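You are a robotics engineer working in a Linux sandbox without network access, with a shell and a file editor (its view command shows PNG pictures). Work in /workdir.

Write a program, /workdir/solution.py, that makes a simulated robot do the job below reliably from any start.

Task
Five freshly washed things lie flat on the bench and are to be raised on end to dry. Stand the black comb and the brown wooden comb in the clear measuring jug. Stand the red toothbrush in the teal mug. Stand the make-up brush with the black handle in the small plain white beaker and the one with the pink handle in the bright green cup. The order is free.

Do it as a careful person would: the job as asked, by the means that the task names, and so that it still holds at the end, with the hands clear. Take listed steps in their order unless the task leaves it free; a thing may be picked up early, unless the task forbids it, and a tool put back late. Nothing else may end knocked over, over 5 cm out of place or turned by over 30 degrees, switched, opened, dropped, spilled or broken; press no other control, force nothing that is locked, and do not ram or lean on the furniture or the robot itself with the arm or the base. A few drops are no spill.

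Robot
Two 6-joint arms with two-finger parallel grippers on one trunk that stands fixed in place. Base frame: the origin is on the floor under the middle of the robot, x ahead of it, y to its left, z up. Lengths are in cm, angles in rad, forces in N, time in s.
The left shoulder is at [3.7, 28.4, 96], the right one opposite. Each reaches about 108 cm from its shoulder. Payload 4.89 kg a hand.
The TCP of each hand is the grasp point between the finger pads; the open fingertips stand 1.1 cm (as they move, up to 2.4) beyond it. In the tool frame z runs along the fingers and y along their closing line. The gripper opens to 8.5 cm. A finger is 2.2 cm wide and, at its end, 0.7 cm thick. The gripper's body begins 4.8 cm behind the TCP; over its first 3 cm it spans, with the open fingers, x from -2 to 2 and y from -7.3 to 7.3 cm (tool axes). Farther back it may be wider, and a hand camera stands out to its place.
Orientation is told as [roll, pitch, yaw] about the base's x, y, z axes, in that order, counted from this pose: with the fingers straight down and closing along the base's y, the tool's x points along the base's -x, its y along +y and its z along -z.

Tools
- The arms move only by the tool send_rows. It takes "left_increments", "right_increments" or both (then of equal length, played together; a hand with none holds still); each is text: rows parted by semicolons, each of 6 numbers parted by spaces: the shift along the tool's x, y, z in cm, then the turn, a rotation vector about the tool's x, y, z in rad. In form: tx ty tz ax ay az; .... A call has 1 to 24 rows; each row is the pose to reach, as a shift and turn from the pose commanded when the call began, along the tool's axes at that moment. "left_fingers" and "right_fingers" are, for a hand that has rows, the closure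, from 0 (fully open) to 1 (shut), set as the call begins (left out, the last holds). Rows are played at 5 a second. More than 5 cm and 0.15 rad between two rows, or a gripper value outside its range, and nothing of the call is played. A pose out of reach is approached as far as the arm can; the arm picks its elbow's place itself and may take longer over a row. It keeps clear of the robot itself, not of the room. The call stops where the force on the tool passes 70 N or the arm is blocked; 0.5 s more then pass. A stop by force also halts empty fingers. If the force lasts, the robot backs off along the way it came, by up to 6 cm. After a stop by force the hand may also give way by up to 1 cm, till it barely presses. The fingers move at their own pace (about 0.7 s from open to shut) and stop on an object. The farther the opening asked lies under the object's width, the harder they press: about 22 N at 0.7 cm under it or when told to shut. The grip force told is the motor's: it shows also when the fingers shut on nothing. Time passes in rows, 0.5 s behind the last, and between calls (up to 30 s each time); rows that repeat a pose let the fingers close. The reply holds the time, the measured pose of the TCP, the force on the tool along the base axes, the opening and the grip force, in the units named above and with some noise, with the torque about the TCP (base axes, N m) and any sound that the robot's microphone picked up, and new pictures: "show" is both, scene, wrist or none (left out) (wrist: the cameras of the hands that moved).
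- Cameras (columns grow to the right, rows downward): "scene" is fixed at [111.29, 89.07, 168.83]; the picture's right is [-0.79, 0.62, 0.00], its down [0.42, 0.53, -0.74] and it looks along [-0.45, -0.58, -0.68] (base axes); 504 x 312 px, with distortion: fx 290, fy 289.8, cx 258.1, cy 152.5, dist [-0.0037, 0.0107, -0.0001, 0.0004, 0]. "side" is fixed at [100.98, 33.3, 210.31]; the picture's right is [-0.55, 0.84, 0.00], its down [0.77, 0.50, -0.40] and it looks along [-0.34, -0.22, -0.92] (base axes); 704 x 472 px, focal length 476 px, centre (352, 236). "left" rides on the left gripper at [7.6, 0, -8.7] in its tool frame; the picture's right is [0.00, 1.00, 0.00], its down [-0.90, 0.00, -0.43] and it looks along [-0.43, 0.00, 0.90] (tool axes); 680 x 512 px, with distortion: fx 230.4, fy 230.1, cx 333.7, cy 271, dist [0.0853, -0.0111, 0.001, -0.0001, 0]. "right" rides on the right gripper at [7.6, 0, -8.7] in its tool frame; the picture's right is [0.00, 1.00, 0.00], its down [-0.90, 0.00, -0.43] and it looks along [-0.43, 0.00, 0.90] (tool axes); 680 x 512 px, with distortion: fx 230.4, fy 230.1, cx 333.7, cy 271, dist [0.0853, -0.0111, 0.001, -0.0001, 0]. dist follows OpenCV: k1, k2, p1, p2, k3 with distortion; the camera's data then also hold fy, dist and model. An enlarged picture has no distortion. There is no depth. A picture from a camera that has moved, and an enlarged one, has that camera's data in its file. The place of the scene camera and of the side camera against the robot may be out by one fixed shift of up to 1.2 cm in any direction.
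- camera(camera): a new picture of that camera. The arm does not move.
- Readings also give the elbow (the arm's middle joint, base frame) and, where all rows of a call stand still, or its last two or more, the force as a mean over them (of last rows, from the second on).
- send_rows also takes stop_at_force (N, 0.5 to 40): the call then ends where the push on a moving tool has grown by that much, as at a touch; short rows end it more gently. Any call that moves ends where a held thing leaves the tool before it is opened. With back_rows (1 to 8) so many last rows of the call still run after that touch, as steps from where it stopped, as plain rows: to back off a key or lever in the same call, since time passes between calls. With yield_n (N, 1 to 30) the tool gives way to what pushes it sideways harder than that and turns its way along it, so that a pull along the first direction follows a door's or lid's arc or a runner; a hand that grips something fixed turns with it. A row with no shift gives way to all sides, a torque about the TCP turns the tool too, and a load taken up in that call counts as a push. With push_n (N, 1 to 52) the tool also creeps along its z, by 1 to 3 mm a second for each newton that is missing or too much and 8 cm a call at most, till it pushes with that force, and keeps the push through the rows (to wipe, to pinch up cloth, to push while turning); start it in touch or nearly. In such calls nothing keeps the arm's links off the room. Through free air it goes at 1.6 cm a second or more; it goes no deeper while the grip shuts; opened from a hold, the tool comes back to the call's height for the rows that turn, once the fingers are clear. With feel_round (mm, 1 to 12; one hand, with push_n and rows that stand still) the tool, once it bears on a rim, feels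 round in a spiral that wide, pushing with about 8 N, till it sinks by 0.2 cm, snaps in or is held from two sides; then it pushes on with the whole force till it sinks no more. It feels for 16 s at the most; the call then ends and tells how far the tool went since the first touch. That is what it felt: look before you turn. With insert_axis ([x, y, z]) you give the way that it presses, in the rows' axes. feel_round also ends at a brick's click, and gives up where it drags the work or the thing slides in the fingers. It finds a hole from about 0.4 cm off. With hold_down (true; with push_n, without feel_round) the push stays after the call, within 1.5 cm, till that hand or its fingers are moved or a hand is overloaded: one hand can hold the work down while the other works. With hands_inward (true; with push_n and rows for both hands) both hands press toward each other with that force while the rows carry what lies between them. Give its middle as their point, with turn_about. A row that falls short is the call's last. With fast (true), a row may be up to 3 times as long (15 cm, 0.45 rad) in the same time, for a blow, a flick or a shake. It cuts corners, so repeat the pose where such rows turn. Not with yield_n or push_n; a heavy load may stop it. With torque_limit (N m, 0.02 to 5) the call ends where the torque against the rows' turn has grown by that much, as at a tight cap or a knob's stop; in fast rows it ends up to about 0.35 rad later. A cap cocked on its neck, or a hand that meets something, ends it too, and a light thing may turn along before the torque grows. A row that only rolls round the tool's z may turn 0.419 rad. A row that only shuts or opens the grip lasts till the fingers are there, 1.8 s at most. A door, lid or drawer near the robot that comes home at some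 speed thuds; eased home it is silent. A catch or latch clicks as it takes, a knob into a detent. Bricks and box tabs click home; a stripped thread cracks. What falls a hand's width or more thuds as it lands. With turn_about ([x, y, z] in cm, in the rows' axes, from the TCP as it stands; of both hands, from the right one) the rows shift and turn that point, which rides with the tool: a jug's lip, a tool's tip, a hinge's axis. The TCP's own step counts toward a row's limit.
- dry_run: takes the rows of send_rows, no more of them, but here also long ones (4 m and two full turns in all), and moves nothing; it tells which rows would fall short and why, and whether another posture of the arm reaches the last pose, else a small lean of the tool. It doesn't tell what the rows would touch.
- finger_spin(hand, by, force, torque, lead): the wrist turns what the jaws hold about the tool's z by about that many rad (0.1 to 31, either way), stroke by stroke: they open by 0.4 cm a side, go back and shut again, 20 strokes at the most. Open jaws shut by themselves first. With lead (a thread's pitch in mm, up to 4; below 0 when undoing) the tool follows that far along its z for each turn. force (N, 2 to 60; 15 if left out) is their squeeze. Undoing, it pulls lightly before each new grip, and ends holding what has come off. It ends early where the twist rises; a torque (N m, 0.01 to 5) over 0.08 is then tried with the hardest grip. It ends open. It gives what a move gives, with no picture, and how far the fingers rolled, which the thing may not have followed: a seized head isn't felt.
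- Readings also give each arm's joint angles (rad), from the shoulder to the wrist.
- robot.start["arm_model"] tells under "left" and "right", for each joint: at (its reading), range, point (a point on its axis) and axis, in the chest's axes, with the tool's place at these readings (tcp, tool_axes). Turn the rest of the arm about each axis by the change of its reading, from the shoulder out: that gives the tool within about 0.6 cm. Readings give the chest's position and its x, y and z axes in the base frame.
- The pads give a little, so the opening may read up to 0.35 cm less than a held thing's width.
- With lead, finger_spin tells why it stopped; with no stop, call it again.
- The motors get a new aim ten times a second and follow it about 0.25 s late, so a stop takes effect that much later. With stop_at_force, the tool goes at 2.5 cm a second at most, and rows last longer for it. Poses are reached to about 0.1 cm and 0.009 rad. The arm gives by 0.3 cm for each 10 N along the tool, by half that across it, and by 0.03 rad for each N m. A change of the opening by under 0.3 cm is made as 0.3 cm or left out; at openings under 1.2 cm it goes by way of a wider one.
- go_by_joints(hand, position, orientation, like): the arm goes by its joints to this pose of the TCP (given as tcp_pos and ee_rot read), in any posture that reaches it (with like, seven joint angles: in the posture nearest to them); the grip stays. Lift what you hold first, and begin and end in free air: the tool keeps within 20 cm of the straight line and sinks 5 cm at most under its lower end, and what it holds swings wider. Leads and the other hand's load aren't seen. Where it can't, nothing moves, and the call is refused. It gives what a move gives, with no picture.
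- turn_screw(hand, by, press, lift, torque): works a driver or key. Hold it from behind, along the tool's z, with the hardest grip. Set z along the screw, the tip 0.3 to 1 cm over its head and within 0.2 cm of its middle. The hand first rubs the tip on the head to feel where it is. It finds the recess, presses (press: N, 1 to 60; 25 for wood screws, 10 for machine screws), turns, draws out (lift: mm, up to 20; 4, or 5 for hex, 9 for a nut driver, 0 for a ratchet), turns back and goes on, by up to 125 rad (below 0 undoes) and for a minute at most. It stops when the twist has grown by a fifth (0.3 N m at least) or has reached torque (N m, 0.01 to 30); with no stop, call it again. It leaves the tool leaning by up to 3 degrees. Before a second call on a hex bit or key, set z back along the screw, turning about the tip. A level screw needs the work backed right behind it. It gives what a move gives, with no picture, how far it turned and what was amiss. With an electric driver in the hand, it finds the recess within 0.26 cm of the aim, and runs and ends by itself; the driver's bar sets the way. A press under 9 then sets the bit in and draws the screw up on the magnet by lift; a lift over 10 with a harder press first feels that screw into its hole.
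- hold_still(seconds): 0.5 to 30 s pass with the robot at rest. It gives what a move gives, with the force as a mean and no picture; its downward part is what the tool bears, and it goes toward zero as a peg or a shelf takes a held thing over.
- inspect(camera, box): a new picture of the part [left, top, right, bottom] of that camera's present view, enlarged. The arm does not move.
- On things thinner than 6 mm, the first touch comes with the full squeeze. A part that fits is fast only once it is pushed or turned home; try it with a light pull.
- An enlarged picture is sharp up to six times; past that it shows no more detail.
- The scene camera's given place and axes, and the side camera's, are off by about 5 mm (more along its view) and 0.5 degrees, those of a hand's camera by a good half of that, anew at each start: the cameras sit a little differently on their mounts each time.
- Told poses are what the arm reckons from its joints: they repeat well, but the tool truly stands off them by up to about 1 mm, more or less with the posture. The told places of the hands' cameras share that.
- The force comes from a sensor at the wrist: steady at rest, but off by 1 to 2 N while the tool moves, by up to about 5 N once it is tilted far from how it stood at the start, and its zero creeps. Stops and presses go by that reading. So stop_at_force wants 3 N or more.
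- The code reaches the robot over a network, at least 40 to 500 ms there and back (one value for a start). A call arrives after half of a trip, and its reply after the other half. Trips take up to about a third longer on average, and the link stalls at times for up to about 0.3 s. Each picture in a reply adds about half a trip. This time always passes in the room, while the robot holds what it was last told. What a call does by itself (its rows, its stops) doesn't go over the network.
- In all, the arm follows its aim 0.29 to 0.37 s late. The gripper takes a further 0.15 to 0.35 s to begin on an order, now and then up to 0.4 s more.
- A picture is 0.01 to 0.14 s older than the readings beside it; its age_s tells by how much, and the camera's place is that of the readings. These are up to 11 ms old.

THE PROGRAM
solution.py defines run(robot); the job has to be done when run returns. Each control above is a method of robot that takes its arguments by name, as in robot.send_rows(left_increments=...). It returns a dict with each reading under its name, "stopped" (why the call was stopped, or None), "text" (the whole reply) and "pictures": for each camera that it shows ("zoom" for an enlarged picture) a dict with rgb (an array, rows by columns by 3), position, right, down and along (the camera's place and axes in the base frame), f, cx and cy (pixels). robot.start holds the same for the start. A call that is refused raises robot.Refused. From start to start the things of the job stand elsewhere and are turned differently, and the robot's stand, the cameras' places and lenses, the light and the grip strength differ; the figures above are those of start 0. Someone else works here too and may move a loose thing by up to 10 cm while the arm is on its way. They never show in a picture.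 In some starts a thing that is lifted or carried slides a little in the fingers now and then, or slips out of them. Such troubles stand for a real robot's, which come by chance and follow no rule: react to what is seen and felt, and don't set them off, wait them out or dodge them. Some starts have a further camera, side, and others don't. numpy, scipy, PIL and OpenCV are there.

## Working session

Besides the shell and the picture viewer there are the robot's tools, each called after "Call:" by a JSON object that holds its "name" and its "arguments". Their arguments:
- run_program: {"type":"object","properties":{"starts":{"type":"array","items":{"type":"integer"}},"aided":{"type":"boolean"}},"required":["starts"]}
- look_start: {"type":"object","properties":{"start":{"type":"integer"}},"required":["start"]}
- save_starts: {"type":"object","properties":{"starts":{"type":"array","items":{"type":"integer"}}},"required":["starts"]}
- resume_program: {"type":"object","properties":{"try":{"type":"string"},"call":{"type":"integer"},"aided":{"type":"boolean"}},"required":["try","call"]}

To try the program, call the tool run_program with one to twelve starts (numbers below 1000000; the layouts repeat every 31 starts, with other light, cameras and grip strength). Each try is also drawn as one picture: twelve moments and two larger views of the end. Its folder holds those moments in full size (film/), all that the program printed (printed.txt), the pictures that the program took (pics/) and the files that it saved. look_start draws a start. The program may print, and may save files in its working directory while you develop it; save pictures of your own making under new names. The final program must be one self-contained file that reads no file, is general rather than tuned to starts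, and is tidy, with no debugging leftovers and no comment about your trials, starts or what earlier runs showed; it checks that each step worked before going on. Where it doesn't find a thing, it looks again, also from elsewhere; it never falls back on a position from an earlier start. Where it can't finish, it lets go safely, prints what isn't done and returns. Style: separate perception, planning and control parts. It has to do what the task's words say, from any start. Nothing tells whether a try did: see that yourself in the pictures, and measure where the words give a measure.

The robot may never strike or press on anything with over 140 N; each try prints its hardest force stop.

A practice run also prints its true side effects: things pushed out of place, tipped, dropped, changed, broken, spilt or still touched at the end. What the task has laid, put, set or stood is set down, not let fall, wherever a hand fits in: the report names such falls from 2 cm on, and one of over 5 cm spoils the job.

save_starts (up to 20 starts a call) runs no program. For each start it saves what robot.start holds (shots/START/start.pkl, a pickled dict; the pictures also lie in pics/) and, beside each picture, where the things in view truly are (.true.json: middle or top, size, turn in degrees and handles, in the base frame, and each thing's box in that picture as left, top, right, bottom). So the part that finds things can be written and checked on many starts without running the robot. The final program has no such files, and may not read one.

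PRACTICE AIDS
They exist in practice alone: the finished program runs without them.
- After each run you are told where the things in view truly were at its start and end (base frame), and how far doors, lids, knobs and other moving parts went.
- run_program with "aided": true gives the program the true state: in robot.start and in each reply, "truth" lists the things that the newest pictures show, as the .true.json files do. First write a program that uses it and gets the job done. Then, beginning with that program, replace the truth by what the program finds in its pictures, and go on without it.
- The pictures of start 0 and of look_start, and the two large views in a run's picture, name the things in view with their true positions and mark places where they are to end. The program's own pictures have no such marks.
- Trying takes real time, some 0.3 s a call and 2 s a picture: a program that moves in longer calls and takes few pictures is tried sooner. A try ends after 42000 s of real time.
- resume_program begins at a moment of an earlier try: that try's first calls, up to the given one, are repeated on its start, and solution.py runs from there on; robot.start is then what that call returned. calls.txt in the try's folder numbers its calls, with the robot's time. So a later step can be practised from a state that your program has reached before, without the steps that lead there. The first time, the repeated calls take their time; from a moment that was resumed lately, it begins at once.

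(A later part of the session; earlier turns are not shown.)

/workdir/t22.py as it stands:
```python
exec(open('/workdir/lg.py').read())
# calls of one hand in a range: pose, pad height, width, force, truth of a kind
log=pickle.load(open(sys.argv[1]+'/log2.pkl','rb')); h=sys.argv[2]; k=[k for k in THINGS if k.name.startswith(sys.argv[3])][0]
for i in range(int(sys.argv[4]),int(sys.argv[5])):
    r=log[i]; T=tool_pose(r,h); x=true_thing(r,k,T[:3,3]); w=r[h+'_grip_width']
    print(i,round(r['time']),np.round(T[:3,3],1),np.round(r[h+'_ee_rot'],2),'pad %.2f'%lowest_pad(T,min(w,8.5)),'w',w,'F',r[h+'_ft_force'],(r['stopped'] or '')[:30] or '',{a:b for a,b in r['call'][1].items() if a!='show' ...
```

Call:
{"name": "run_program", "arguments": {"starts": [93,94,95,96,97,98,99,100], "aided": true}}

```text
start 93: the program ran to its end; ended at 738 s after 234 calls; force stops 0; side effects: none; picture: runs/017_start93/film.png
truly, at the start (base frame, cm): toothbrush middle [69.8, -64.9, 86.7], turned 176.0 degrees; tooth mug top [69.7, -36.4, 86.5], turned -16.0 degrees; comb middle [72.5, 65.1, 86.2], turned 72.0 degrees; bench jug top [73.7, 22.8, 86.4], turned -173.0 degrees; comb middle [67.7, 38.8, 86.2], turned -176.0 degrees; make-up brush middle [86.3, -6.0, 87.0], turned -86.0 degrees; rinse beaker top [63.6, 5.0, 86.5], turned 62.0 degrees; make-up brush middle [91.2, -6.0, 87.0], turned -95.0 degrees; soda cup top [65.4, -22.1, 86.5], turned 88.0 degrees; weighing cup middle [65.4, -22.1, 89.8], turned 88.0 degrees; tooth mug middle [69.7, -36.4, 91.0], turned -16.0 degrees; bench jug middle [72.3, 22.6, 93.2], turned -173.0 degrees; heated roller middle [90.0, -29.9, 89.0], turned -90.0 degrees; rinsing beaker middle [63.6, 5.0, 90.0], turned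 62.0 degrees; heated roller middle [90.0, -19.5, 89.0], turned -90.0 degrees; heated roller middle [91.2, -24.7, 89.0], turned -90.0 degrees
truly, at the end (base frame, cm): toothbrush middle [72.2, -36.4, 95.5], turned -1.0 degrees; tooth mug top [69.8, -36.4, 86.5], turned -15.0 degrees; comb middle [73.4, 18.4, 95.7], turned 113.0 degrees; bench jug top [73.8, 22.7, 86.4], turned -174.0 degrees; comb middle [76.4, 25.1, 97.2], turned -132.0 degrees; make-up brush middle [64.9, 6.3, 93.9], turned 41.0 degrees; rinse beaker top [63.6, 5.0, 86.5], turned 63.0 degrees; make-up brush middle [68.2, -22.1, 93.9], turned -7.0 degrees; soda cup top [65.4, -22.1, 86.5], turned 88.0 degrees; tooth mug middle [69.8, -36.4, 91.0], turned -15.0 degrees
truly, parts that move: electric toothbrush power button slides from 0 (shut) to 3 (open) mm: -0 at the start, -0 to -0 on the way, -0 at the end; ultraviolet steriliser box start button slides from 0 (shut) to 3 (open) mm: -0 at the start, -0 to -0 on the way, -0 at the end; brush washer switch slides from 0 (shut) to 18 (open) mm: 0 at the start, 0 to 0 on the way, 0 at the end; brush washer pad turns from 0 (shut) to 360 (open) degrees: 0 at the start, 0 to 0 on the way, 0 at the end; ultraviolet steriliser box lid turns from 0 (shut) to 100 (open) degrees: -0 at the start, -0 to -0 on the way, -0 at the end; wax warmer dial turns from 0 (shut) to 180 (open) degrees: 0 at the start, 0 to 0 on the way, 0 at the end; straightener arm turns from 0 (shut) to 9 (open) degrees: 9 at the start, 9 to 9 on the way, 9 at the end; nail lamp tray slides from 0 (shut) to 100 (open) mm: 0 at the start, 0 to 0 on the way, 0 at the end
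survey 86.5 [0.61, 0.66, 0.69, 0.46] [('black m', 0.73, 0), ('pink ma', 0.82, 0), ('red too', 0.86, 0), ('black c', 0.85, 0), ('brown c', 0.78, 0)]
  touch -0.43 86.07
black m h0.80 0.4 v0.69 0.1 v0.65 0.0 st 0.67
pink ma h0.80 0.3 v0.81 0.1 v0.83 0.1 st 0.67
  sight 0.73 7.4
  sight 0.98 1.9
FAULT red too wrong
red too
Setback: dropped on purpose. Looking at the bench again.
survey 86.07 [0.67, 0.56, 0.58, 0.45] [('black m', 0.48, 1), ('pink ma', 0.53, 1), ('black c', 0.87, 0), ('brown c', 0.88, 0)]
  fallen red toothbrush (0.5837740905760127, array([ 65. , -25.3,  93.8]), array([-0.16, -0.59,  0.79]))
  sight 0.55 0.2
red too h0.62 0.1 v0.79 0.1 v0.75 0.1 st 0.47
FAULT black c moved
  crowded way right 4.7 2.0
  crowded way right 4.1 2.0
  crowded way right 77.0 2.0
  vessel moved [3.3 4.9 0. ] 0.3665995143896413
black c h0.52 2.4 h0.00 0.0 v0.35 6.0 h0.00 0.0 v0.38 0.3 v0.42 0.3 st 0.69
brown c h0.73 1.1 h0.67 0.0 v0.25 0.3 v0.23 0.2 st 0.62
survey 86.04 [0.6, 0.61, 0.58, 0.38] [('black m', 0.47, 1), ('pink ma', 0.49, 1), ('red too', 0.72, 1), ('black c', 0.54, 1), ('brown c', 0.66, 1)]
All five things are seen standing in their vessels.

start 94: the program ran to its end; ended at 1827 s after 546 calls; force stops 0; side effects: tooth mug tipped; tooth mug was pushed out of place; picture: runs/017_start94/film.png
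truly, at the start (base frame, cm): toothbrush middle [83.5, -50.8, 86.7], turned 64.0 degrees; tooth mug top [85.1, -31.5, 86.5], turned -30.0 degrees; comb middle [83.9, 49.8, 86.2], turned -92.0 degrees; bench jug top [71.7, 16.0, 86.4], turned 163.0 degrees; comb middle [69.0, 41.0, 86.2], turned -60.0 degrees; make-up brush middle [91.3, -11.0, 87.0], turned -86.0 degrees; rinse beaker top [78.6, -4.4, 86.5], turned -144.0 degrees; make-up brush middle [96.2, -11.0, 87.0], turned -95.0 degrees; soda cup top [71.2, -29.2, 86.5], turned -101.0 degrees; bench jug middle [70.3, 16.4, 93.2], turned 163.0 degrees; weighing cup middle [71.2, -29.2, 89.8], turned -101.0 degrees; tooth mug middle [85.1, -31.5, 91.0], turned -30.0 degrees; rinsing beaker middle [78.6, -4.4, 90.0], turned -144.0 degrees
truly, at the end (base frame, cm): toothbrush middle [70.4, -6.9, 86.7], turned -100.0 degrees; tooth mug top [66.1, 0.1, 88.9], turned -17.0 degrees; comb middle [70.9, 12.0, 95.7], turned 76.0 degrees; bench jug top [71.7, 16.0, 86.4], turned 163.0 degrees; comb middle [74.0, 20.1, 98.2], turned -120.0 degrees; make-up brush middle [66.2, -8.0, 86.9], turned -76.0 degrees; rinse beaker top [79.9, -3.7, 86.5], turned -132.0 degrees; make-up brush middle [72.9, -29.1, 92.7], turned 1.0 degrees; soda cup top [71.2, -29.2, 86.5], turned -101.0 degrees
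truly, parts that move: ultraviolet steriliser box start button slides from 0 (shut) to 3 (open) mm: -0 at the start, -0 to -0 on the way, -0 at the end; brush washer pad turns from 0 (shut) to 360 (open) degrees: 0 at the start, 0 to 0 on the way, 0 at the end; brush washer switch slides from 0 (shut) to 18 (open) mm: 0 at the start, 0 to 0 on the way, 0 at the end; electric toothbrush power button slides from 0 (shut) to 3 (open) mm: -0 at the start, -0 to -0 on the way, -0 at the end; ultraviolet steriliser box lid turns from 0 (shut) to 100 (open) degrees: -0 at the start, -0 to -0 on the way, -0 at the end; wax warmer dial turns from 0 (shut) to 180 (open) degrees: 0 at the start, 0 to 0 on the way, 0 at the end; straightener arm turns from 0 (shut) to 9 (open) degrees: 9 at the start, 9 to 9 on the way, 9 at the end; ultrasonic cleaner start button slides from 0 (shut) to 3 (open) mm: -0 at the start, -0 to -0 on the way, -0 at the end

  fallen black make-up brush (0.4363536435565654, array([ 86.5, -30.8,  93.8]), array([0.19, 0.15, 0.97]))
brown c
Setback: it slipped out of the fingers. Looking at the bench again.
survey 86.01 [0.51, 0.63, 0.67, 0.46] [('pink ma', 0.73, 1), ('red too', 0.52, 1), ('black c', 0.52, 1), ('brown c', 0.88, 0)]
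  fallen black make-up brush (0.4585191247302464, array([107.3, -26.8,  93.8]), array([-0.56,  0.81,  0.17]))
black m
Setback: no hand can get at it. Looking at the bench again.
survey 86.01 [0.51, 0.64, 0.67, 0.47] [('black m', 0.46, 0), ('pink ma', 0.72, 1), ('red too', 0.5, 1), ('black c', 0.52, 1), ('brown c', 0.89, 0)]
  fallen black make-up brush (0.4463026901858994, array([101.6, -47. ,  93. ]), array([-0.32,  0.95,  0.01]))
black m
Setback: it is no longer where it was. Looking at the bench again.
survey 86.01 [0.52, 0.64, 0.67, 0.49] [('black m', 0.47, 0), ('pink ma', 0.72, 1), ('red too', 0.51, 1), ('black c', 0.49, 1), ('brown c', 0.89, 0)]
  fallen black make-up brush (0.4272790185592589, array([ 86.7, -31. ,  93.8]), array([0.14, 0.19, 0.97]))
brown c h0.57 1.4 h0.60 1.3 h0.66 0.0 v0.31 0.0 v0.34 0.0 st 0.59
  plan black make-up brush right [ 9.9   0.77 -2.09  0.  ] True 15
  sight 0.54 0.3
  sight 0.66 1.0
  bump right [ 87.2 -30.1  98.5] 0.1
  bump right [ 87.  -30.2 107.4] 2.2
  bump right [ 79.2  -4.1 105.9] 2.9
  vessel moved [ 0.1 -0.   0. ] 0.58883661115821
  bump right [ 78.4  -3.9 105.8] 2.8
  bump right [ 78.5  -3.8 107.6] 0.0
  vessel moved [0.2 0.2 0. ] 0.6293444092596265
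  watcher 11.7
  bump right [ 79.4  -3.2 103.1] 4.8
  bump right [ 79.6  -3.2 104.2] 3.3
black m h0.00 0.0 v0.39 0.1 h0.00 0.0 v0.36 0.1 h0.00 0.0 v0.51 0.1 v0.00 0.0
Setback: the white beaker is no longer where it was. Looking at the bench again.
  bump right [ 67.9 -11.4  89.3] 0.4
survey 86.01 [0.64, 0.67, 0.4] [('pink ma', 0.75, 1), ('red too', 0.69, 0), ('black c', 0.51, 1), ('brown c', 0.48, 1)]
  fallen black make-up brush (0.5320660912045173, array([ 73.3, -28.3,  92.8]), array([ 0.55, -0.1 ,  0.83]))
  plan black make-up brush right [10.5   0.26 -1.05  3.14] False 9
  sight 0.39 1.2
black m
Setback: it is no longer where it was. Looking at the bench again.
survey 86.01 [0.66, 0.67, 0.41] [('pink ma', 0.73, 1), ('red too', 0.69, 0), ('black c', 0.51, 1), ('brown c', 0.47, 1)]
  fallen black make-up brush False
Not done: the black make-up brush is not seen standing in the white beaker.
Not done: the red toothbrush is not seen standing in the teal mug.

start 95: the program ran to its end; ended at 629 s after 223 calls; force stops 0; side effects: none; picture: runs/017_start95/film.png
truly, at the start (base frame, cm): toothbrush middle [72.5, -57.1, 86.7], turned -81.0 degrees; tooth mug top [70.7, -42.3, 86.5], turned 77.0 degrees; comb middle [79.6, 39.4, 86.2], turned 72.0 degrees; bench jug top [67.2, 16.5, 86.4], turned 5.0 degrees; comb middle [66.1, 57.1, 86.2], turned 109.0 degrees; make-up brush middle [86.3, -11.0, 87.0], turned -86.0 degrees; rinse beaker top [75.3, -2.6, 86.5], turned -163.0 degrees; make-up brush middle [91.2, -11.0, 87.0], turned -95.0 degrees; soda cup top [74.1, -12.9, 86.5], turned -4.0 degrees; weighing cup middle [74.1, -12.9, 89.8], turned -4.0 degrees; bench jug middle [68.7, 16.6, 93.2], turned 5.0 degrees; tooth mug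 middle [70.7, -42.3, 91.0], turned 77.0 degrees; rinsing beaker middle [75.3, -2.6, 90.0], turned -163.0 degrees; heated roller middle [90.0, -24.5, 89.0], turned -90.0 degrees; heated roller middle [91.2, -29.7, 89.0], turned -90.0 degrees; heated roller middle [90.0, -34.9, 89.0], turned -90.0 degrees
truly, at the end (base frame, cm): toothbrush middle [72.9, -43.0, 95.5], turned -15.0 degrees; tooth mug top [70.7, -42.3, 86.5], turned 77.0 degrees; comb middle [69.4, 12.7, 95.8], turned 122.0 degrees; bench jug top [67.2, 16.5, 86.4], turned 5.0 degrees; comb middle [68.4, 21.1, 98.3], turned -105.0 degrees; make-up brush middle [76.9, -1.8, 93.9], turned 27.0 degrees; rinse beaker top [75.3, -2.6, 86.5], turned -163.0 degrees; make-up brush middle [76.5, -11.5, 93.9], turned 31.0 degrees; soda cup top [74.1, -12.9, 86.5], turned -4.0 degrees; tooth mug middle [70.7, -42.3, 91.0], turned 77.0 degrees
truly, parts that move: ultraviolet steriliser box start button slides from 0 (shut) to 3 (open) mm: -0 at the start, -0 to -0 on the way, -0 at the end; brush washer pad turns from 0 (shut) to 360 (open) degrees: 0 at the start, 0 to 0 on the way, 0 at the end; brush washer switch slides from 0 (shut) to 18 (open) mm: 0 at the start, 0 to 0 on the way, 0 at the end; ultraviolet steriliser box lid turns from 0 (shut) to 100 (open) degrees: -0 at the start, -0 to -0 on the way, -0 at the end; wax warmer dial turns from 0 (shut) to 180 (open) degrees: 0 at the start, 0 to 0 on the way, 0 at the end; straightener arm turns from 0 (shut) to 9 (open) degrees: 9 at the start, 9 to 9 on the way, 9 at the end
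survey 86.0 [0.59, 0.64, 0.57, 0.53] [('black m', 0.71, 0), ('pink ma', 0.79, 0), ('red too', 0.77, 0), ('black c', 0.83, 0), ('brown c', 0.93, 0)]
  touch 0.04 86.04
black m h0.66 0.6 v0.66 0.3 v0.58 0.2 st 0.59
FAULT pink ma rim
pink ma
Setback: dropped on purpose. Looking at the bench again.
survey 86.04 [0.59, 0.65, 0.53, 0.53] [('black m', 0.53, 1), ('pink ma', 0.71, 0), ('red too', 0.8, 0), ('black c', 0.83, 0), ('brown c', 0.93, 0)]
  plan pink make-up brush right [6.  0.  0.1 0. ] False 3
pink ma h0.94 0.3 v0.70 0.1 v0.65 0.1 st 0.68
FAULT red too moved
  vessel moved [3.3 4.9 0. ] 0.8012732615620574
red too h0.78 0.1 v0.73 6.1 h0.76 0.1 v0.72 0.3 v0.74 0.2 st 0.59
black c h0.69 0.3 v0.37 0.2 v0.34 0.1 st 0.57
  watcher 10.3
brown c h0.71 0.8 v0.27 0.2 v0.33 0.1 st 0.52
survey 86.02 [0.52, 0.56, 0.51, 0.43] [('black m', 0.55, 1), ('pink ma', 0.48, 1), ('red too', 0.71, 1), ('black c', 0.43, 1), ('brown c', 0.45, 1)]
All five things are seen standing in their vessels.

start 96: the program ran to its end; ended at 830 s after 305 calls; force stops 0; side effects: heated roller was pushed out of place; picture: runs/017_start96/film.png
truly, at the start (base frame, cm): toothbrush middle [71.7, -58.2, 86.7], turned -174.0 degrees; tooth mug top [76.7, -39.5, 86.5], turned -24.0 degrees; comb middle [70.6, 57.3, 86.2], turned 88.0 degrees; bench jug top [61.1, 15.1, 86.4], turned 174.0 degrees; comb middle [59.5, 37.3, 86.2], turned -121.0 degrees; make-up brush middle [81.3, -11.0, 87.0], turned -86.0 degrees; rinse beaker top [56.7, -1.3, 86.5], turned -166.0 degrees; make-up brush middle [86.2, -11.0, 87.0], turned -95.0 degrees; soda cup top [73.7, -21.6, 86.5], turned 88.0 degrees; bench jug middle [59.6, 15.2, 93.2], turned 174.0 degrees; weighing cup middle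 [73.7, -21.6, 89.8], turned 88.0 degrees; rinsing beaker middle [56.7, -1.3, 90.0], turned -166.0 degrees; tooth mug middle [76.7, -39.5, 91.0], turned -24.0 degrees; heated roller middle [85.0, -24.5, 89.0], turned -90.0 degrees; heated roller middle [85.0, -34.9, 89.0], turned -90.0 degrees; heated roller middle [86.2, -29.7, 89.0], turned -90.0 degrees
truly, at the end (base frame, cm): toothbrush middle [78.5, -39.6, 95.5], turned -1.0 degrees; tooth mug top [76.2, -39.6, 86.5], turned -21.0 degrees; comb middle [63.1, 11.2, 95.8], turned 119.0 degrees; bench jug top [61.2, 15.1, 86.4], turned 173.0 degrees; comb middle [62.4, 17.1, 96.4], turned -113.0 degrees; make-up brush middle [58.3, -0.4, 93.9], turned 32.0 degrees; rinse beaker top [56.7, -1.3, 86.5], turned -166.0 degrees; make-up brush middle [76.4, -21.0, 93.9], turned 13.0 degrees; soda cup top [73.7, -21.6, 86.5], turned 88.0 degrees; tooth mug middle [76.2, -39.6, 91.0], turned -21.0 degrees; toothbrush head middle [88.8, -78.0, 104.9], turned -90.0 degrees; gel nail swatch middle [82.0, 53.8, 86.5], turned -96.0 degrees
truly, parts that move: ultraviolet steriliser box start button slides from 0 (shut) to 3 (open) mm: -0 at the start, -0 to -0 on the way, -0 at the end; electric toothbrush power button slides from 0 (shut) to 3 (open) mm: -0 at the start, -0 to -0 on the way, -0 at the end; brush washer pad turns from 0 (shut) to 360 (open) degrees: 0 at the start, 0 to 0 on the way, 0 at the end; brush washer switch slides from 0 (shut) to 18 (open) mm: 0 at the start, 0 to 0 on the way, 0 at the end; ultraviolet steriliser box lid turns from 0 (shut) to 100 (open) degrees: -0 at the start, -0 to -0 on the way, -0 at the end; nail lamp timer button slides from 0 (shut) to 3 (open) mm: -0 at the start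, -0 to -0 on the way, -0 at the end; wax warmer dial turns from 0 (shut) to 180 (open) degrees: 0 at the start, 0 to 0 on the way, 0 at the end; roller heater switch slides from 0 (shut) to 18 (open) mm: 0 at the start, 0 to 0 on the way, 0 at the end
survey 86.0 [0.69, 0.77, 0.52, 0.62] [('black m', 0.74, 0), ('pink ma', 0.83, 0), ('red too', 0.88, 0), ('black c', 0.86, 0), ('brown c', 0.94, 0)]
  touch -0.04 85.96
black m h0.63 0.3 v0.67 0.1 v0.66 0.1 st 0.63
pink ma h0.80 0.1 v0.75 0.1 v0.79 0.1 st 0.65
FAULT red too rim
red too
Setback: dropped on purpose. Looking at the bench again.
survey 85.96 [0.68, 0.72, 0.43, 0.6] [('black m', 0.65, 1), ('pink ma', 0.54, 1), ('red too', 0.69, 0), ('black c', 0.86, 0), ('brown c', 0.94, 0)]
  plan red toothbrush right [13.5   0.    0.21  0.  ] False 8
  sight 0.96 1.3
red too
Setback: it slipped out of the fingers. Looking at the bench again.
survey 85.93 [0.66, 0.72, 0.43, 0.6] [('black m', 0.64, 1), ('pink ma', 0.55, 1), ('red too', 0.87, 0), ('black c', 0.87, 0), ('brown c', 0.94, 0)]
FAULT black c rim
black c
Setback: it slipped out of the fingers. Looking at the bench again.
survey 85.93 [0.65, 0.71, 0.43, 0.6] [('black m', 0.64, 1), ('pink ma', 0.55, 1), ('red too', 0.86, 0), ('black c', 0.87, 0), ('brown c', 0.94, 0)]
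black c
Setback: it slipped out of the fingers. Looking at the bench again.
survey 85.93 [0.66, 0.72, 0.42, 0.59] [('black m', 0.54, 1), ('pink ma', 0.54, 1), ('red too', 0.87, 0), ('black c', 0.83, 0), ('brown c', 0.94, 0)]
brown c h0.88 2.4 h0.91 0.0 v0.32 0.2 v0.34 0.1 st 0.71
red too h0.82 0.3 v0.75 0.1 v0.73 0.0 st 0.53
black c h0.78 0.3 v0.38 0.1 v0.38 0.1 st 0.51
survey 85.93 [0.59, 0.72, 0.43, 0.46] [('black m', 0.62, 1), ('pink ma', 0.52, 1), ('red too', 0.66, 1), ('black c', 0.44, 1), ('brown c', 0.81, 1)]
All five things are seen standing in their vessels.

start 97: the program ran to its end; ended at 1824 s after 626 calls; force stops 1, the hardest at 70 N; side effects: black face brush was dropped, not set down; wooden comb was dropped, not set down; picture: runs/017_start97/film.png
truly, at the start (base frame, cm): toothbrush middle [72.2, -53.6, 86.7], turned -73.0 degrees; tooth mug top [75.1, -25.5, 86.5], turned 16.0 degrees; comb middle [75.0, 45.0, 86.2], turned -90.0 degrees; bench jug top [67.4, 11.7, 86.4], turned 95.0 degrees; comb middle [61.8, 46.2, 86.2], turned -107.0 degrees; make-up brush middle [86.3, -6.0, 87.0], turned -86.0 degrees; rinse beaker top [77.0, -11.6, 86.5], turned 81.0 degrees; make-up brush middle [91.2, -6.0, 87.0], turned -95.0 degrees; soda cup top [63.4, -8.2, 86.5], turned 150.0 degrees; weighing cup middle [63.4, -8.2, 89.8], turned 150.0 degrees; bench jug middle [67.3, 13.1, 93.2], turned 95.0 degrees; tooth mug middle [75.1, -25.5, 91.0], turned 16.0 degrees; rinsing beaker middle [77.0, -11.6, 90.0], turned 81.0 degrees; ultraviolet steriliser box start button middle [87.8, 25.9, 91.2], slid to -0.0 (shut 0.0, open 0.3); heated roller middle [90.0, -19.5, 89.0], turned -90.0 degrees; heated roller middle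 [90.0, -29.9, 89.0], turned -90.0 degrees
truly, at the end (base frame, cm): toothbrush middle [84.5, -34.9, 86.7], turned -46.0 degrees; tooth mug top [75.1, -25.5, 86.5], turned 16.0 degrees; comb middle [68.3, 11.8, 94.6], turned -159.0 degrees; bench jug top [67.5, 11.7, 86.4], turned 95.0 degrees; comb middle [69.9, 12.8, 96.6], turned -155.0 degrees; make-up brush middle [78.4, -10.7, 93.1], turned 33.0 degrees; rinse beaker top [76.9, -11.7, 86.5], turned 82.0 degrees; make-up brush middle [64.2, -6.6, 92.7], turned 51.0 degrees; soda cup top [63.5, -8.2, 86.5], turned 150.0 degrees
truly, parts that move: ultraviolet steriliser box start button slides from 0 (shut) to 3 (open) mm: -0 at the start, -0 to -0 on the way, -0 at the end; brush washer switch slides from 0 (shut) to 18 (open) mm: 0 at the start, 0 to 0 on the way, 0 at the end; brush washer pad turns from 0 (shut) to 360 (open) degrees: 0 at the start, 0 to 0 on the way, 0 at the end; electric toothbrush power button slides from 0 (shut) to 3 (open) mm: -0 at the start, -0 to -0 on the way, -0 at the end; ultraviolet steriliser box lid turns from 0 (shut) to 100 (open) degrees: -0 at the start, -0 to -0 on the way, -0 at the end; wax warmer dial turns from 0 (shut) to 180 (open) degrees: 0 at the start, 0 to 0 on the way, 0 at the end; straightener arm turns from 0 (shut) to 9 (open) degrees: 9 at the start, 9 to 9 on the way, 9 at the end; hair straightener heat slider slides from 0 (shut) to 24 (open) mm: 0 at the start, 0 to 0 on the way, 0 at the end
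othbrush (0.7453659425949607, array([ 79.2, -42. ,  86.8]), array([ 0.8, -0.6,  0. ]))
  no touch
FAULT brown c mid
brown c
Setback: dropped on purpose. Looking at the bench again.
survey 87.08 [0.45, 0.49, 0.46, 0.39] [('black m', 0.48, 1), ('pink ma', 0.55, 1), ('red too', 0.53, 0), ('black c', 0.56, 0), ('brown c', 0.6, 0)]
  fallen red toothbrush (0.7380680004272264, array([ 79.1, -41.9,  86.8]), array([ 0.8 , -0.6 , -0.01]))
  fallen black comb (0.7723580113660137, array([75.9, 44.9, 86.2]), array([0.02, 1.  , 0.01]))
  fallen brown comb (0.9115726469956869, array([71.3, 36.6, 86.5]), array([ 0.98, -0.18,  0.03]))
  no touch
  watcher 18.8
  crowded way right 3301376.2 2.0
  crowded way right 5.3 2.0
  vessel moved [ 0.  -0.1  0. ] 0.21921296852740052
  watcher 18.8
brown c h0.69 0.6 v0.21 0.4 v0.00 0.0 h0.73 0.4 v0.19 0.6 v0.00 0.0 st 0.50
  no touch
red too
Setback: it slipped out of the fingers. Looking at the bench again.
survey 87.08 [0.45, 0.5, 0.45, 0.36] [('black m', 0.48, 1), ('pink ma', 0.53, 1), ('red too', 0.55, 0), ('black c', 0.67, 0), ('brown c', 0.73, 1)]
  fallen red toothbrush (0.7560933134448914, array([ 79.2, -42.4,  86.9]), array([ 0.78, -0.62,  0.  ]))
  no touch
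  watcher 17.4
red too
Setback: it slipped out of the fingers. Looking at the bench again.
survey 87.08 [0.45, 0.5, 0.46, 0.36] [('black m', 0.49, 1), ('pink ma', 0.54, 1), ('red too', 0.69, 0), ('black c', 0.68, 0), ('brown c', 0.73, 1)]
  sight 0.87 1.0
  no touch
  width 0.0
black c
Setback: the fingers missed it. Looking at the bench again.
survey 87.08 [0.45, 0.5, 0.46, 0.35] [('black m', 0.48, 1), ('pink ma', 0.54, 1), ('red too', 0.67, 0), ('black c', 0.67, 0), ('brown c', 0.73, 1)]
  sight 0.89 0.9
  no touch
  watcher 19.7
  crowded way right 6.3 2.0
  crowded way right 4749.0 2.0
  vessel moved [-0.1 -0.3  0. ] 0.20700626674101116
  watcher 19.6
black c h0.00 0.0 v0.24 0.4 v0.00 0.0 h0.00 0.0 v0.23 0.3 v0.00 0.0 st 0.41
  no touch
  width 0.0
red too
Setback: the fingers missed it. Looking at the bench again.
survey 87.08 [0.45, 0.49, 0.46, 0.32] [('black m', 0.48, 1), ('pink ma', 0.54, 1), ('red too', 0.66, 0), ('black c', 0.69, 1)]
  fallen brown comb False
  no touch
  width 0.0
red too
Setback: the fingers missed it. Looking at the bench again.
survey 87.08 [0.45, 0.49, 0.47, 0.32] [('black m', 0.48, 1), ('pink ma', 0.54, 1), ('red too', 0.67, 0), ('black c', 0.69, 1), ('brown c', 0.31, 1)]
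Not done: the red toothbrush is not seen standing in the teal mug.

start 98: the program ran to its end; ended at 1216 s after 362 calls; force stops 0; side effects: none; picture: runs/017_start98/film.png
truly, at the start (base frame, cm): toothbrush middle [69.5, -59.1, 86.7], turned -58.0 degrees; tooth mug top [62.0, -35.0, 86.5], turned 154.0 degrees; comb middle [75.1, 48.0, 86.2], turned 61.0 degrees; bench jug top [67.8, 13.7, 86.4], turned -15.0 degrees; comb middle [69.2, 28.8, 86.2], turned 161.0 degrees; make-up brush middle [86.3, -16.0, 87.0], turned -86.0 degrees; rinse beaker top [62.1, -3.5, 86.5], turned 65.0 degrees; make-up brush middle [91.2, -16.0, 87.0], turned -95.0 degrees; soda cup top [64.8, -18.2, 86.5], turned -35.0 degrees; tooth mug middle [62.0, -35.0, 91.0], turned 154.0 degrees; weighing cup middle [64.8, -18.2, 89.8], turned -35.0 degrees; bench jug middle [69.2, 13.3, 93.2], turned -15.0 degrees; rinsing beaker middle [62.1, -3.5, 90.0], turned 65.0 degrees; ultraviolet steriliser box start button middle [87.8, 15.9, 91.2], slid to -0.0 (shut 0.0, open 0.3); ultraviolet steriliser box lid middle [89.9, 29.0, 91.7], turned to -0.0 degrees (shut 0.0, open 100.0); heated roller middle [90.0, -29.5, 89.0], turned -90.0 degrees
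truly, at the end (base frame, cm): toothbrush middle [64.3, -34.7, 95.2], turned 3.0 degrees; tooth mug top [62.0, -35.0, 86.5], turned 154.0 degrees; comb middle [69.3, 9.6, 95.9], turned 123.0 degrees; bench jug top [67.1, 13.7, 86.4], turned -18.0 degrees; comb middle [67.8, 16.6, 96.8], turned -99.0 degrees; make-up brush middle [63.0, -2.4, 93.3], turned 33.0 degrees; rinse beaker top [62.1, -3.5, 86.5], turned 65.0 degrees; make-up brush middle [67.4, 12.6, 92.6], turned 11.0 degrees; soda cup top [64.8, -18.2, 86.5], turned -35.0 degrees; tooth mug middle [62.0, -35.0, 91.0], turned 154.0 degrees
truly, parts that move: ultraviolet steriliser box start button slides from 0 (shut) to 3 (open) mm: -0 at the start, -0 to -0 on the way, -0 at the end; ultraviolet steriliser box lid turns from 0 (shut) to 100 (open) degrees: -0 at the start, -0 to -0 on the way, -0 at the end; brush washer pad turns from 0 (shut) to 360 (open) degrees: 0 at the start, 0 to 0 on the way, 0 at the end; brush washer switch slides from 0 (shut) to 18 (open) mm: 0 at the start, 0 to 0 on the way, 0 at the end; nail lamp timer button slides from 0 (shut) to 3 (open) mm: -0 at the start, -0 to -0 on the way, -0 at the end; wax warmer dial turns from 0 (shut) to 180 (open) degrees: 0 at the start, 0 to 0 on the way, 0 at the end; straightener arm turns from 0 (shut) to 9 (open) degrees: 9 at the start, 9 to 9 on the way, 9 at the end; hair straightener heat slider slides from 0 (shut) to 24 (open) mm: 0 at the start, 0 to 0 on the way, 0 at the end
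ing at the bench again.
survey 85.94 [0.69, 0.69, 0.55, 0.52] [('black m', 0.6, 1), ('red too', 0.87, 0), ('black c', 0.77, 0), ('brown c', 0.84, 0)]
  fallen pink make-up brush (0.7413970701922694, array([67.4, 13.3, 92.3]), array([0.64, 0.1 , 0.76]))
  sight 0.39 1.5
  sight 0.97 5.0
FAULT red too mid
red too
Setback: it slipped out of the fingers. Looking at the bench again.
survey 85.94 [0.7, 0.71, 0.58, 0.54] [('black m', 0.58, 1), ('red too', 0.62, 0), ('black c', 0.76, 0), ('brown c', 0.84, 0)]
  fallen pink make-up brush (0.7320443865497341, array([67.4, 13.3, 92.3]), array([0.64, 0.1 , 0.76]))
  fallen red toothbrush (0.639182067087494, array([ 69.8, -65.3,  86.4]), array([ 0.42, -0.91,  0.  ]))
  sight 0.67 0.3
  sight 0.66 0.2
red too h0.73 0.6 v0.84 0.1 v0.82 0.1 st 0.57
black c h0.86 1.0 v0.32 0.1 v0.37 0.1 st 0.50
  watcher 12.5
brown c h0.76 0.2 v0.28 0.1 v0.30 0.1 st 0.25
brown c h0.76 0.2 v0.28 0.1 v0.30 0.1
Setback: it does not show in its vessel. Looking at the bench again.
survey 85.94 [0.66, 0.69, 0.55, 0.45] [('black m', 0.58, 1), ('red too', 0.48, 1), ('black c', 0.4, 1), ('brown c', 0.71, 1)]
  fallen pink make-up brush (0.5681534292890537, array([67.5, 12.7, 92.4]), array([0.6 , 0.12, 0.79]))
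pink ma
Setback: no hand can get at it. Looking at the bench again.
survey 85.94 [0.66, 0.69, 0.55, 0.44] [('black m', 0.58, 1), ('red too', 0.51, 1), ('black c', 0.4, 1), ('brown c', 0.56, 1)]
  fallen pink make-up brush (0.564999869324202, array([67. , 12.5, 92.8]), array([0.51, 0.09, 0.85]))
pink ma
Setback: no hand can get at it. Looking at the bench again.
survey 85.94 [0.66, 0.69, 0.57, 0.43] [('black m', 0.56, 1), ('red too', 0.53, 1), ('black c', 0.4, 1), ('brown c', 0.54, 1)]
  fallen pink make-up brush (0.6054594950471435, array([67.2, 12.5, 92.8]), array([0.5 , 0.09, 0.86]))
pink ma
Setback: no hand can get at it. Looking at the bench again.
survey 85.94 [0.66, 0.7, 0.56, 0.45] [('black m', 0.59, 1), ('red too', 0.52, 1), ('black c', 0.4, 1), ('brown c', 0.72, 1)]
  fallen pink make-up brush (0.5747385115911563, array([67.5, 12.6, 92.3]), array([0.61, 0.12, 0.78]))
pink ma
Setback: no hand can get at it. Looking at the bench again.
survey 85.94 [0.65, 0.7, 0.56, 0.44] [('black m', 0.59, 1), ('red too', 0.49, 1), ('black c', 0.41, 1), ('brown c', 0.56, 1)]
  fallen pink make-up brush (0.57567012146023, array([67.1, 12.5, 92.8]), array([0.5 , 0.09, 0.86]))
Not done: the pink make-up brush is not seen standing in the bright green cup.

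start 99: the program ran to its end; ended at 968 s after 315 calls; force stops 0; side effects: none; picture: runs/017_start99/film.png
truly, at the start (base frame, cm): toothbrush middle [60.9, -37.3, 86.7], turned 84.0 degrees; tooth mug top [71.4, -32.9, 86.5], turned -53.0 degrees; comb middle [72.3, 64.3, 86.2], turned -149.0 degrees; bench jug top [70.2, 18.2, 86.4], turned -98.0 degrees; comb middle [67.9, 43.9, 86.2], turned -86.0 degrees; make-up brush middle [86.3, -6.0, 87.0], turned -86.0 degrees; rinse beaker top [77.6, 1.0, 86.5], turned -178.0 degrees; make-up brush middle [91.2, -6.0, 87.0], turned -95.0 degrees; soda cup top [73.6, -11.9, 86.5], turned 69.0 degrees; bench jug middle [70.0, 16.8, 93.2], turned -98.0 degrees; weighing cup middle [73.6, -11.9, 89.8], turned 69.0 degrees; tooth mug middle [71.4, -32.9, 91.0], turned -53.0 degrees; ultraviolet steriliser box start button middle [87.8, 25.9, 91.2], slid to -0.0 (shut 0.0, open 0.3); rinsing beaker middle [77.6, 1.0, 90.0], turned -178.0 degrees; ultraviolet steriliser box lid middle [89.9, 39.0, 91.7], turned to -0.0 degrees (shut 0.0, open 100.0); ultraviolet steriliser box middle [90.0, 36.6, 88.5], turned -90.0 degrees
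truly, at the end (base frame, cm): toothbrush middle [73.7, -33.0, 95.4], turned -2.0 degrees; tooth mug top [71.4, -32.9, 86.5], turned -53.0 degrees; comb middle [74.3, 17.0, 95.8], turned 164.0 degrees; bench jug top [70.2, 18.2, 86.4], turned -98.0 degrees; comb middle [69.0, 13.6, 98.3], turned 74.0 degrees; make-up brush middle [79.5, 1.8, 93.9], turned 37.0 degrees; rinse beaker top [77.6, 1.0, 86.5], turned -178.0 degrees; make-up brush middle [76.2, -10.8, 93.9], turned 28.0 degrees; soda cup top [73.7, -11.9, 86.5], turned 70.0 degrees; tooth mug middle [71.4, -32.9, 91.0], turned -53.0 degrees
truly, parts that move: ultraviolet steriliser box start button slides from 0 (shut) to 3 (open) mm: -0 at the start, -0 to -0 on the way, -0 at the end; ultraviolet steriliser box lid turns from 0 (shut) to 100 (open) degrees: -0 at the start, -0 to -0 on the way, -0 at the end; electric toothbrush power button slides from 0 (shut) to 3 (open) mm: -0 at the start, -0 to -0 on the way, -0 at the end; brush washer switch slides from 0 (shut) to 18 (open) mm: 0 at the start, 0 to 0 on the way, 0 at the end; brush washer pad turns from 0 (shut) to 360 (open) degrees: 0 at the start, 0 to 0 on the way, -0 at the end; wax warmer dial turns from 0 (shut) to 180 (open) degrees: 0 at the start, 0 to 0 on the way, 0 at the end; straightener arm turns from 0 (shut) to 9 (open) degrees: 9 at the start, 9 to 9 on the way, 9 at the end; ultrasonic cleaner start button slides from 0 (shut) to 3 (open) mm: -0 at the start, -0 to -0 on the way, -0 at the end
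survey 86.0 [0.67, 0.74, 0.56, 0.49] [('black m', 0.73, 0), ('pink ma', 0.8, 0), ('red too', 0.88, 0), ('black c', 0.87, 0), ('brown c', 0.87, 0)]
  touch -0.08 85.92
FAULT black m rim
black m
Setback: dropped on purpose. Looking at the bench again.
survey 85.92 [0.66, 0.72, 0.53, 0.5] [('pink ma', 0.78, 0), ('red too', 0.87, 0), ('black c', 0.87, 0), ('brown c', 0.87, 0)]
  fallen black make-up brush (0.6322471132514631, array([94.5, -2.7, 87.6]), array([ 0.93,  0.36, -0.1 ]))
  plan black make-up brush right [ 1.5  -0.26 -0.21  0.  ] False 15
  sight 0.55 0.2
  sight 0.38 0.3
black m h0.75 0.4 v0.66 0.1 v0.62 0.0 st 0.65
FAULT pink ma moved
  vessel moved [3.8 4.8 0. ] 0.7355903814685891
pink ma h0.90 0.4 v0.73 6.1 h0.90 0.2 v0.72 0.3 v0.72 0.3 st 0.66
  sight 0.94 5.3
  plan red toothbrush right [ 7.5  -0.26  0.    0.  ] False 2
red too h0.63 0.1 v0.76 0.0 v0.79 0.0 st 0.55
  touch 0.21 86.13
FAULT black c mid
black c
Setback: dropped on purpose. Looking at the bench again.
survey 85.92 [0.61, 0.65, 0.51, 0.48] [('black m', 0.6, 1), ('pink ma', 0.46, 1), ('red too', 0.74, 1), ('brown c', 0.87, 0)]
  fallen black comb (0.6583378395911624, array([78.3, 30.2, 89.6]), array([0.78, 0.52, 0.35]))
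  plan black comb left [12.    0.    0.    3.14] False 9
  bump left [78.2 60.7 88.5] 0.1
  sight 0.97 1.0
  touch 0.2 86.12
black c h0.80 0.5 v0.33 0.1 v0.26 0.3 st 0.67
  touch 0.21 86.13
brown c h0.91 0.4 v0.40 0.2 v0.32 0.1 st 0.74
survey 85.92 [0.6, 0.64, 0.49, 0.42] [('black m', 0.6, 1), ('pink ma', 0.42, 1), ('red too', 0.74, 1), ('black c', 0.57, 1), ('brown c', 0.7, 1)]
All five things are seen standing in their vessels.

start 100: the program ran to its end; ended at 706 s after 240 calls; force stops 0; side effects: none; picture: runs/017_start100/film.png
truly, at the start (base frame, cm): toothbrush middle [67.4, -61.3, 86.7], turned 140.0 degrees; tooth mug top [61.2, -25.3, 86.5], turned -117.0 degrees; comb middle [63.3, 65.3, 86.2], turned -137.0 degrees; bench jug top [68.9, 37.7, 86.4], turned 65.0 degrees; comb middle [55.7, 32.0, 86.2], turned -85.0 degrees; make-up brush middle [81.3, -6.0, 87.0], turned -86.0 degrees; rinse beaker top [62.8, 10.8, 86.5], turned -95.0 degrees; make-up brush middle [86.2, -6.0, 87.0], turned -95.0 degrees; soda cup top [63.4, -8.1, 86.5], turned -53.0 degrees; bench jug middle [69.5, 39.0, 93.2], turned 65.0 degrees; tooth mug middle [61.2, -25.3, 91.0], turned -117.0 degrees; heated roller middle [85.0, -29.9, 89.0], turned -90.0 degrees; heated roller middle [86.2, -35.1, 89.0], turned -90.0 degrees; heated roller middle [86.2, -24.7, 89.0], turned -90.0 degrees; heated roller middle [85.0, -19.5, 89.0], turned -90.0 degrees; weighing cup middle [63.4, -8.1, 89.8], turned -53.0 degrees
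truly, at the end (base frame, cm): toothbrush middle [61.1, -23.6, 94.8], turned 92.0 degrees; tooth mug top [61.2, -25.3, 86.5], turned -117.0 degrees; comb middle [71.2, 33.6, 95.8], turned 119.0 degrees; bench jug top [68.8, 37.5, 86.4], turned 66.0 degrees; comb middle [68.8, 42.4, 98.3], turned -90.0 degrees; make-up brush middle [64.2, 12.0, 93.9], turned 43.0 degrees; rinse beaker top [62.8, 10.8, 86.5], turned -94.0 degrees; make-up brush middle [65.7, -10.6, 93.9], turned -55.0 degrees; soda cup top [63.5, -8.2, 86.5], turned -53.0 degrees; bench jug middle [69.4, 38.9, 93.2], turned 66.0 degrees; toothbrush head middle [88.8, -73.0, 104.9], turned -90.0 degrees; electric toothbrush power button middle [87.4, -73.0, 96.5], slid to -0.0 (shut 0.0, open 0.3); gel nail swatch middle [82.0, 58.8, 86.5], turned -96.0 degrees
truly, parts that move: electric toothbrush power button slides from 0 (shut) to 3 (open) mm: -0 at the start, -0 to -0 on the way, -0 at the end; brush washer switch slides from 0 (shut) to 18 (open) mm: 0 at the start, 0 to 0 on the way, 0 at the end; ultraviolet steriliser box start button slides from 0 (shut) to 3 (open) mm: -0 at the start, -0 to -0 on the way, -0 at the end; ultraviolet steriliser box lid turns from 0 (shut) to 100 (open) degrees: -0 at the start, -0 to -0 on the way, -0 at the end; ultrasonic cleaner lid turns from 0 (shut) to 105 (open) degrees: -0 at the start, -0 to -0 on the way, -0 at the end; wax warmer dial turns from 0 (shut) to 180 (open) degrees: 0 at the start, 0 to 0 on the way, 0 at the end; ultrasonic cleaner start button slides from 0 (shut) to 3 (open) mm: -0 at the start, -0 to -0 on the way, -0 at the end; brush washer pad turns from 0 (shut) to 360 (open) degrees: 0 at the start, 0 to 0 on the way, 0 at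 the end
survey 86.25 [0.66, 0.68, 0.6, 0.52] [('black m', 0.62, 0), ('pink ma', 0.69, 0), ('red too', 0.9, 0), ('black c', 0.8, 0), ('brown c', 0.87, 0)]
  touch -0.27 85.98
black m h0.73 0.4 v0.62 0.3 v0.58 0.3 st 0.63
FAULT pink ma mid
pink ma
Setback: dropped on purpose. Looking at the bench again.
survey 85.98 [0.62, 0.67, 0.49, 0.51] [('black m', 0.54, 1), ('pink ma', 0.72, 0), ('red too', 0.82, 0), ('black c', 0.82, 0), ('brown c', 0.86, 0)]
  bump right [ 85.7 -13.3  90.7] 0.9
  plan pink make-up brush right [ 6.   -0.26  0.    3.14] False 2
pink ma h0.70 0.3 v0.70 0.1 v0.70 0.1 st 0.57
FAULT red too own
red too
Setback: dropped on purpose. Looking at the bench again.
survey 85.98 [0.61, 0.6, 0.5, 0.51] [('black m', 0.53, 1), ('pink ma', 0.38, 1), ('red too', 0.62, 1), ('black c', 0.83, 0), ('brown c', 0.87, 0)]
black c h0.76 0.8 v0.23 0.2 v0.26 0.2 st 0.64
FAULT brown c moved
  watcher 10.5
  vessel moved [3.4 4.8 0. ] 0.32648541983922663
  watcher 16.7
brown c h0.00 0.0 v0.28 6.0 h0.00 0.0 v0.20 0.3 v0.26 0.4 st 0.37
survey 85.98 [0.62, 0.61, 0.49, 0.41] [('black m', 0.54, 1), ('pink ma', 0.36, 1), ('red too', 0.62, 1), ('black c', 0.36, 1), ('brown c', 0.72, 1)]
All five things are seen standing in their vessels.
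```

```bash
cd /workdir && head -c 2600 runs/017_start97/printed.txt; echo; echo ------; head -c 2500 runs/017_start94/printed.txt; echo; python3 t22.py runs/017_start97 right "black m" 12 30 | cut -c1-200
```

```text
survey 86.25 [0.65, 0.74, 0.65, 0.52] [('black m', 0.67, 0), ('pink ma', 0.74, 0), ('red too', 0.82, 0), ('black c', 0.73, 0), ('brown c', 0.78, 0)]
  touch 0.83 87.08
FAULT black m mid
black m
Setback: it slipped out of the fingers. Looking at the bench again.
survey 87.08 [0.45, 0.56, 0.48, 0.4] [('pink ma', 0.61, 0), ('red too', 0.54, 0), ('black c', 0.68, 0), ('brown c', 0.73, 0)]
  fallen black make-up brush (0.6729573796584335, array([87.2,  3.5, 88.1]), array([ 0.86, -0.45, -0.23]))
  fallen pink make-up brush (0.8082319901346047, array([94.2, -6.2, 86.6]), array([ 0.09, -0.99,  0.07]))
  fallen red toothbrush (0.5374252641881451, array([ 72. , -53.5,  87.5]), array([ 0.28, -0.96,  0.  ]))
  plan black make-up brush right [ 1.5  -0.26  0.1   3.14] False 8
  sight 0.71 1.2
  sight 0.69 2.0
  plan black make-up brush right [ 6.   -0.26  0.    3.14] False 6
  sight 0.65 0.1
  no touch
  sight 0.64 0.5
  no touch
  watcher 17.8
  vessel moved [-0.1  0.8  0. ] 0.3689774320759803
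  watcher 16.3
  watcher 17.3
black m h0.00 0.0 v0.41 1.3 h0.52 2.1 h0.55 0.3 v0.00 0.0 v0.37 0.6 st 0.46
  no touch
  watcher 16.7
pink ma h0.52 0.3 v0.42 0.2 v0.41 0.2 st 0.44
red too
Setback: it is no longer where it was. Looking at the bench again.
survey 87.08 [0.45, 0.5, 0.47, 0.39] [('black m', 0.48, 1), ('pink ma', 0.54, 1), ('red too', 0.56, 0), ('black c', 0.67, 0), ('brown c', 0.72, 0)]
  fallen red toothbrush (0.8731740577134774, array([ 72.3, -60.6,  86.4]), array([ 0.29, -0.96,  0.  ]))
  no touch
  watcher 16.6
red too
Setback: it slipped out of the fingers. Looking at the bench again.
survey 87.08 [0.45, 0.49, 0.46, 0.38] [('black m', 0.48, 1), ('pink ma', 0.53, 1), ('red too', 0.53, 0), ('black c', 0.7, 0), ('brown c', 0.73, 0)]
  fallen red toothbrush (0.7463481840506494, array([ 79.1, -42. ,  86.9]), array([ 0.8 , -0.61,  0.01]))
  sight 0.87 0.9
  no touch
  width 0.0
black c
Setback: the fingers missed it. Looking at the bench again.
survey 87.08 [0.46, 0.5, 0.45, 0.38] [('black m', 0.49, 1), ('pink ma', 0.54, 1), ('red too', 0.54, 0), ('black c', 0.69, 0), ('brown c', 0.72, 0)]
  fallen red toothbrush (0.7496265952852977, array([ 79.1, -41.9,  86.9]), array([ 0.8 , -0.61,  0.01]))
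  sight 0.89 1.0
  no touch
  width 0.0
black c
Setback: the fingers missed it. Looking at the bench again.
survey 87.08 [0.45, 0.49, 0.46, 0.38] [('black m', 0.48, 1), ('pink ma', 0.54, 1), ('red too', 0.52, 0), ('black c', 0.67, 0), ('brown c', 0.74, 0)]
  fallen red toothbrush (0.7453659425949607, array([ 79.2, -42. ,  86.8]), array([ 0.8, -0.6,  0. ]))
  no touch
FAULT brown 
------
survey 86.0 [0.65, 0.69, 0.68, 0.51] [('black m', 0.72, 0), ('pink ma', 0.78, 0), ('red too', 0.83, 0), ('black c', 0.8, 0), ('brown c', 0.9, 0)]
  touch 0.07 86.07
FAULT black m wrong
black m
Setback: dropped on purpose. Looking at the bench again.
survey 86.07 [0.53, 0.7, 0.68, 0.49] [('pink ma', 0.79, 0), ('red too', 0.81, 0), ('black c', 0.8, 0), ('brown c', 0.9, 0)]
  fallen black make-up brush (0.4686417372735956, array([ 86. , -30.5,  93.6]), array([0.25, 0.27, 0.93]))
  plan black make-up brush right [ 9.9   0.77 -1.57  0.  ] True 20
  sight 0.5 1.0
  sight 0.51 1.2
  plan black make-up brush right [ 9.9   0.77 -1.57  0.  ] True 17
  sight 0.42 0.4
  sight 0.49 0.5
  width 2.41
black m
Setback: the fingers missed it. Looking at the bench again.
survey 86.07 [0.57, 0.7, 0.7, 0.51] [('black m', 0.5, 0), ('pink ma', 0.79, 0), ('red too', 0.82, 0), ('black c', 0.79, 0), ('brown c', 0.9, 0)]
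  fallen black make-up brush (0.444698172315647, array([ 85.2, -30.8,  93.4]), array([0.37, 0.22, 0.9 ]))
pink ma h0.82 0.4 v0.78 0.1 v0.80 0.1 st 0.65
  watcher 11.1
red too h0.94 0.1 v0.70 0.2 v0.69 0.3 st 0.51
black c h0.50 0.4 v0.38 0.1 v0.35 0.1 st 0.65
FAULT brown c rim
brown c
Setback: dropped on purpose. Looking at the bench again.
survey 86.01 [0.52, 0.64, 0.67, 0.47] [('pink ma', 0.73, 1), ('red too', 0.51, 1), ('black c', 0.5, 1), ('brown c', 0.88, 0)]
  fallen black make-up brush (0.4363536435565654, array([ 86.5, -30.8,  93.8]), array([0.19, 0.15, 0.97]))
brown c
Setback: it slipped out of the fingers. Looking at the bench again.
survey 86.01 [0.51, 0.63, 0.67, 0.46] [('pink ma', 0.73, 1), ('red too', 0.52, 1), ('black c', 0.52, 1), ('brown c', 0.88, 0)]
  fallen black make-up brush (0.4585191247302464, array([107.3, -26.8,  93.8]), array([-0.56,  0.81,  0.17]))
black m
Setback: no hand can get at it. Looking at the bench again.
survey 86.01 [0.51, 0.64, 0.67, 0.47] [('black m', 0.46, 0), ('pink ma', 0.72, 1), ('red too', 0.5, 1), ('black c', 0.52, 1), ('brown c', 0.89, 0)]
  fallen black make-up brush (0.4463026901858994, array([101.6, -47. ,  93. ]), array([-0.32,  0.95,  0.01]))
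black m
Setback: it is no longer where it was. Looking at the bench again.
survey 86.01 [0.52, 0.64, 0.67, 0.49] [('black m', 0.47, 0), ('pink ma', 0.72, 1), ('red too', 0.51, 1), ('black c', 0.49, 1), ('brown c', 0.89, 0)]
  fallen black make-up brush (0.4272790185592589, array([ 86.7, -31. ,  93.8]), array([0.14, 0.19, 0.97]))
brown c h0.57 1.4 h0.60 1.3 h0.66 0.0 v0.31 0.0
12 43 [ 54.9 -57.9 121.9] [-0. -0.  0.] pad 119.56 w 3.28 F [-0.3, -0.1, -0.1]  {'right_fingers': np.float64(0.6164705882352941)}  
13 47 [ 79.1 -26.4 122. ] [ 0.24  0.52 -1.05] pad 118.94 w 3.28 F [-0.4, -1.3, 0.2]    
14 51 [ 86.9 -15.8  95.4] [-0.    0.75 -1.5 ] pad 92.92 w 3.28 F [-0.5, -2.2, 0.4]    
15 52 [ 86.9 -15.8  95.4] [-0.    0.75 -1.5 ] pad 92.91 w 3.28 F [-0.3, -1.8, 0.4]   ([86.3, -6.0, 87.0], -86.0, 9) ['look']
16 54 [ 86.9 -12.5  91.6] [ 0.    0.75 -1.5 ] pad 89.16 w 3.28 F [-1.2, -2.3, 0.6]    
17 57 [86.7 -9.8 89.8] [ 0.    0.75 -1.5 ] pad 87.36 w 3.28 F [-0.2, -2.0, 0.7]  {'stop_at_force': 7.0}  
18 58 [86.7 -9.8 89.8] [ 0.    0.75 -1.5 ] pad 87.37 w 3.28 F [-0.4, -2.0, 0.7]   ([86.3, -6.0, 87.0], -86.0, 9) ['look']
19 60 [86.6 -9.7 89.6] [ 0.    0.75 -1.49] pad 87.17 w 3.28 F [-0.5, -2.1, 0.9]    
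20 62 [86.6 -9.7 89.5] [ 0.    0.74 -1.49] pad 87.03 w 3.28 F [-0.6, -2.0, 0.8] stopped in row 7 (right hand): {'stop_at_force': 4.0}  
21 63 [86.6 -9.8 89.6] [-0.    0.75 -1.49] pad 87.17 w 3.28 F [-0.6, -2.0, 0.9]    
22 66 [86.6 -9.8 89.6] [-0.    0.75 -1.49] pad 87.09 w 1.4 F [-0.5, -2.1, 0.9]  {'right_fingers': 1.0}  
23 68 [86.6 -9.8 91.2] [-0.    0.75 -1.49] pad 88.62 w 1.4 F [-0.4, -2.0, 0.3]  {'stop_at_force': 7.0}  
24 70 [86.6 -9.8 94.2] [-0.    0.75 -1.49] pad 91.61 w 1.4 F [-0.6, -2.2, 1.1]    
25 75 [ 84.6 -10.2 112.8] [ 0.45  0.52 -0.91] pad 109.82 w 1.4 F [-0.7, -2.2, 0.9]    
26 76 [ 83.8 -10.3 112.8] [ 0.55  0.37 -0.74] pad 110.12 w 0.0 F [-0.2, -1.2, 0.4] stopped in row 4 (right hand):   ['slip']
27 81 [ 55. -58. 122.] [ 0.  0. -0.] pad 119.59 w 0.0 F [0.3, -0.3, 0.6]    
28 83 [ 55. -58. 122.] [ 0.  0. -0.] pad 120.92 w 8.53 F [0.4, 0.1, 0.6]  {'right_fingers': 0.0}  
29 88 [ 68. -62. 120.] [ 0.  0. -0.] pad 118.91 w 8.53 F [-0.5, -0.6, 0.4]    
```

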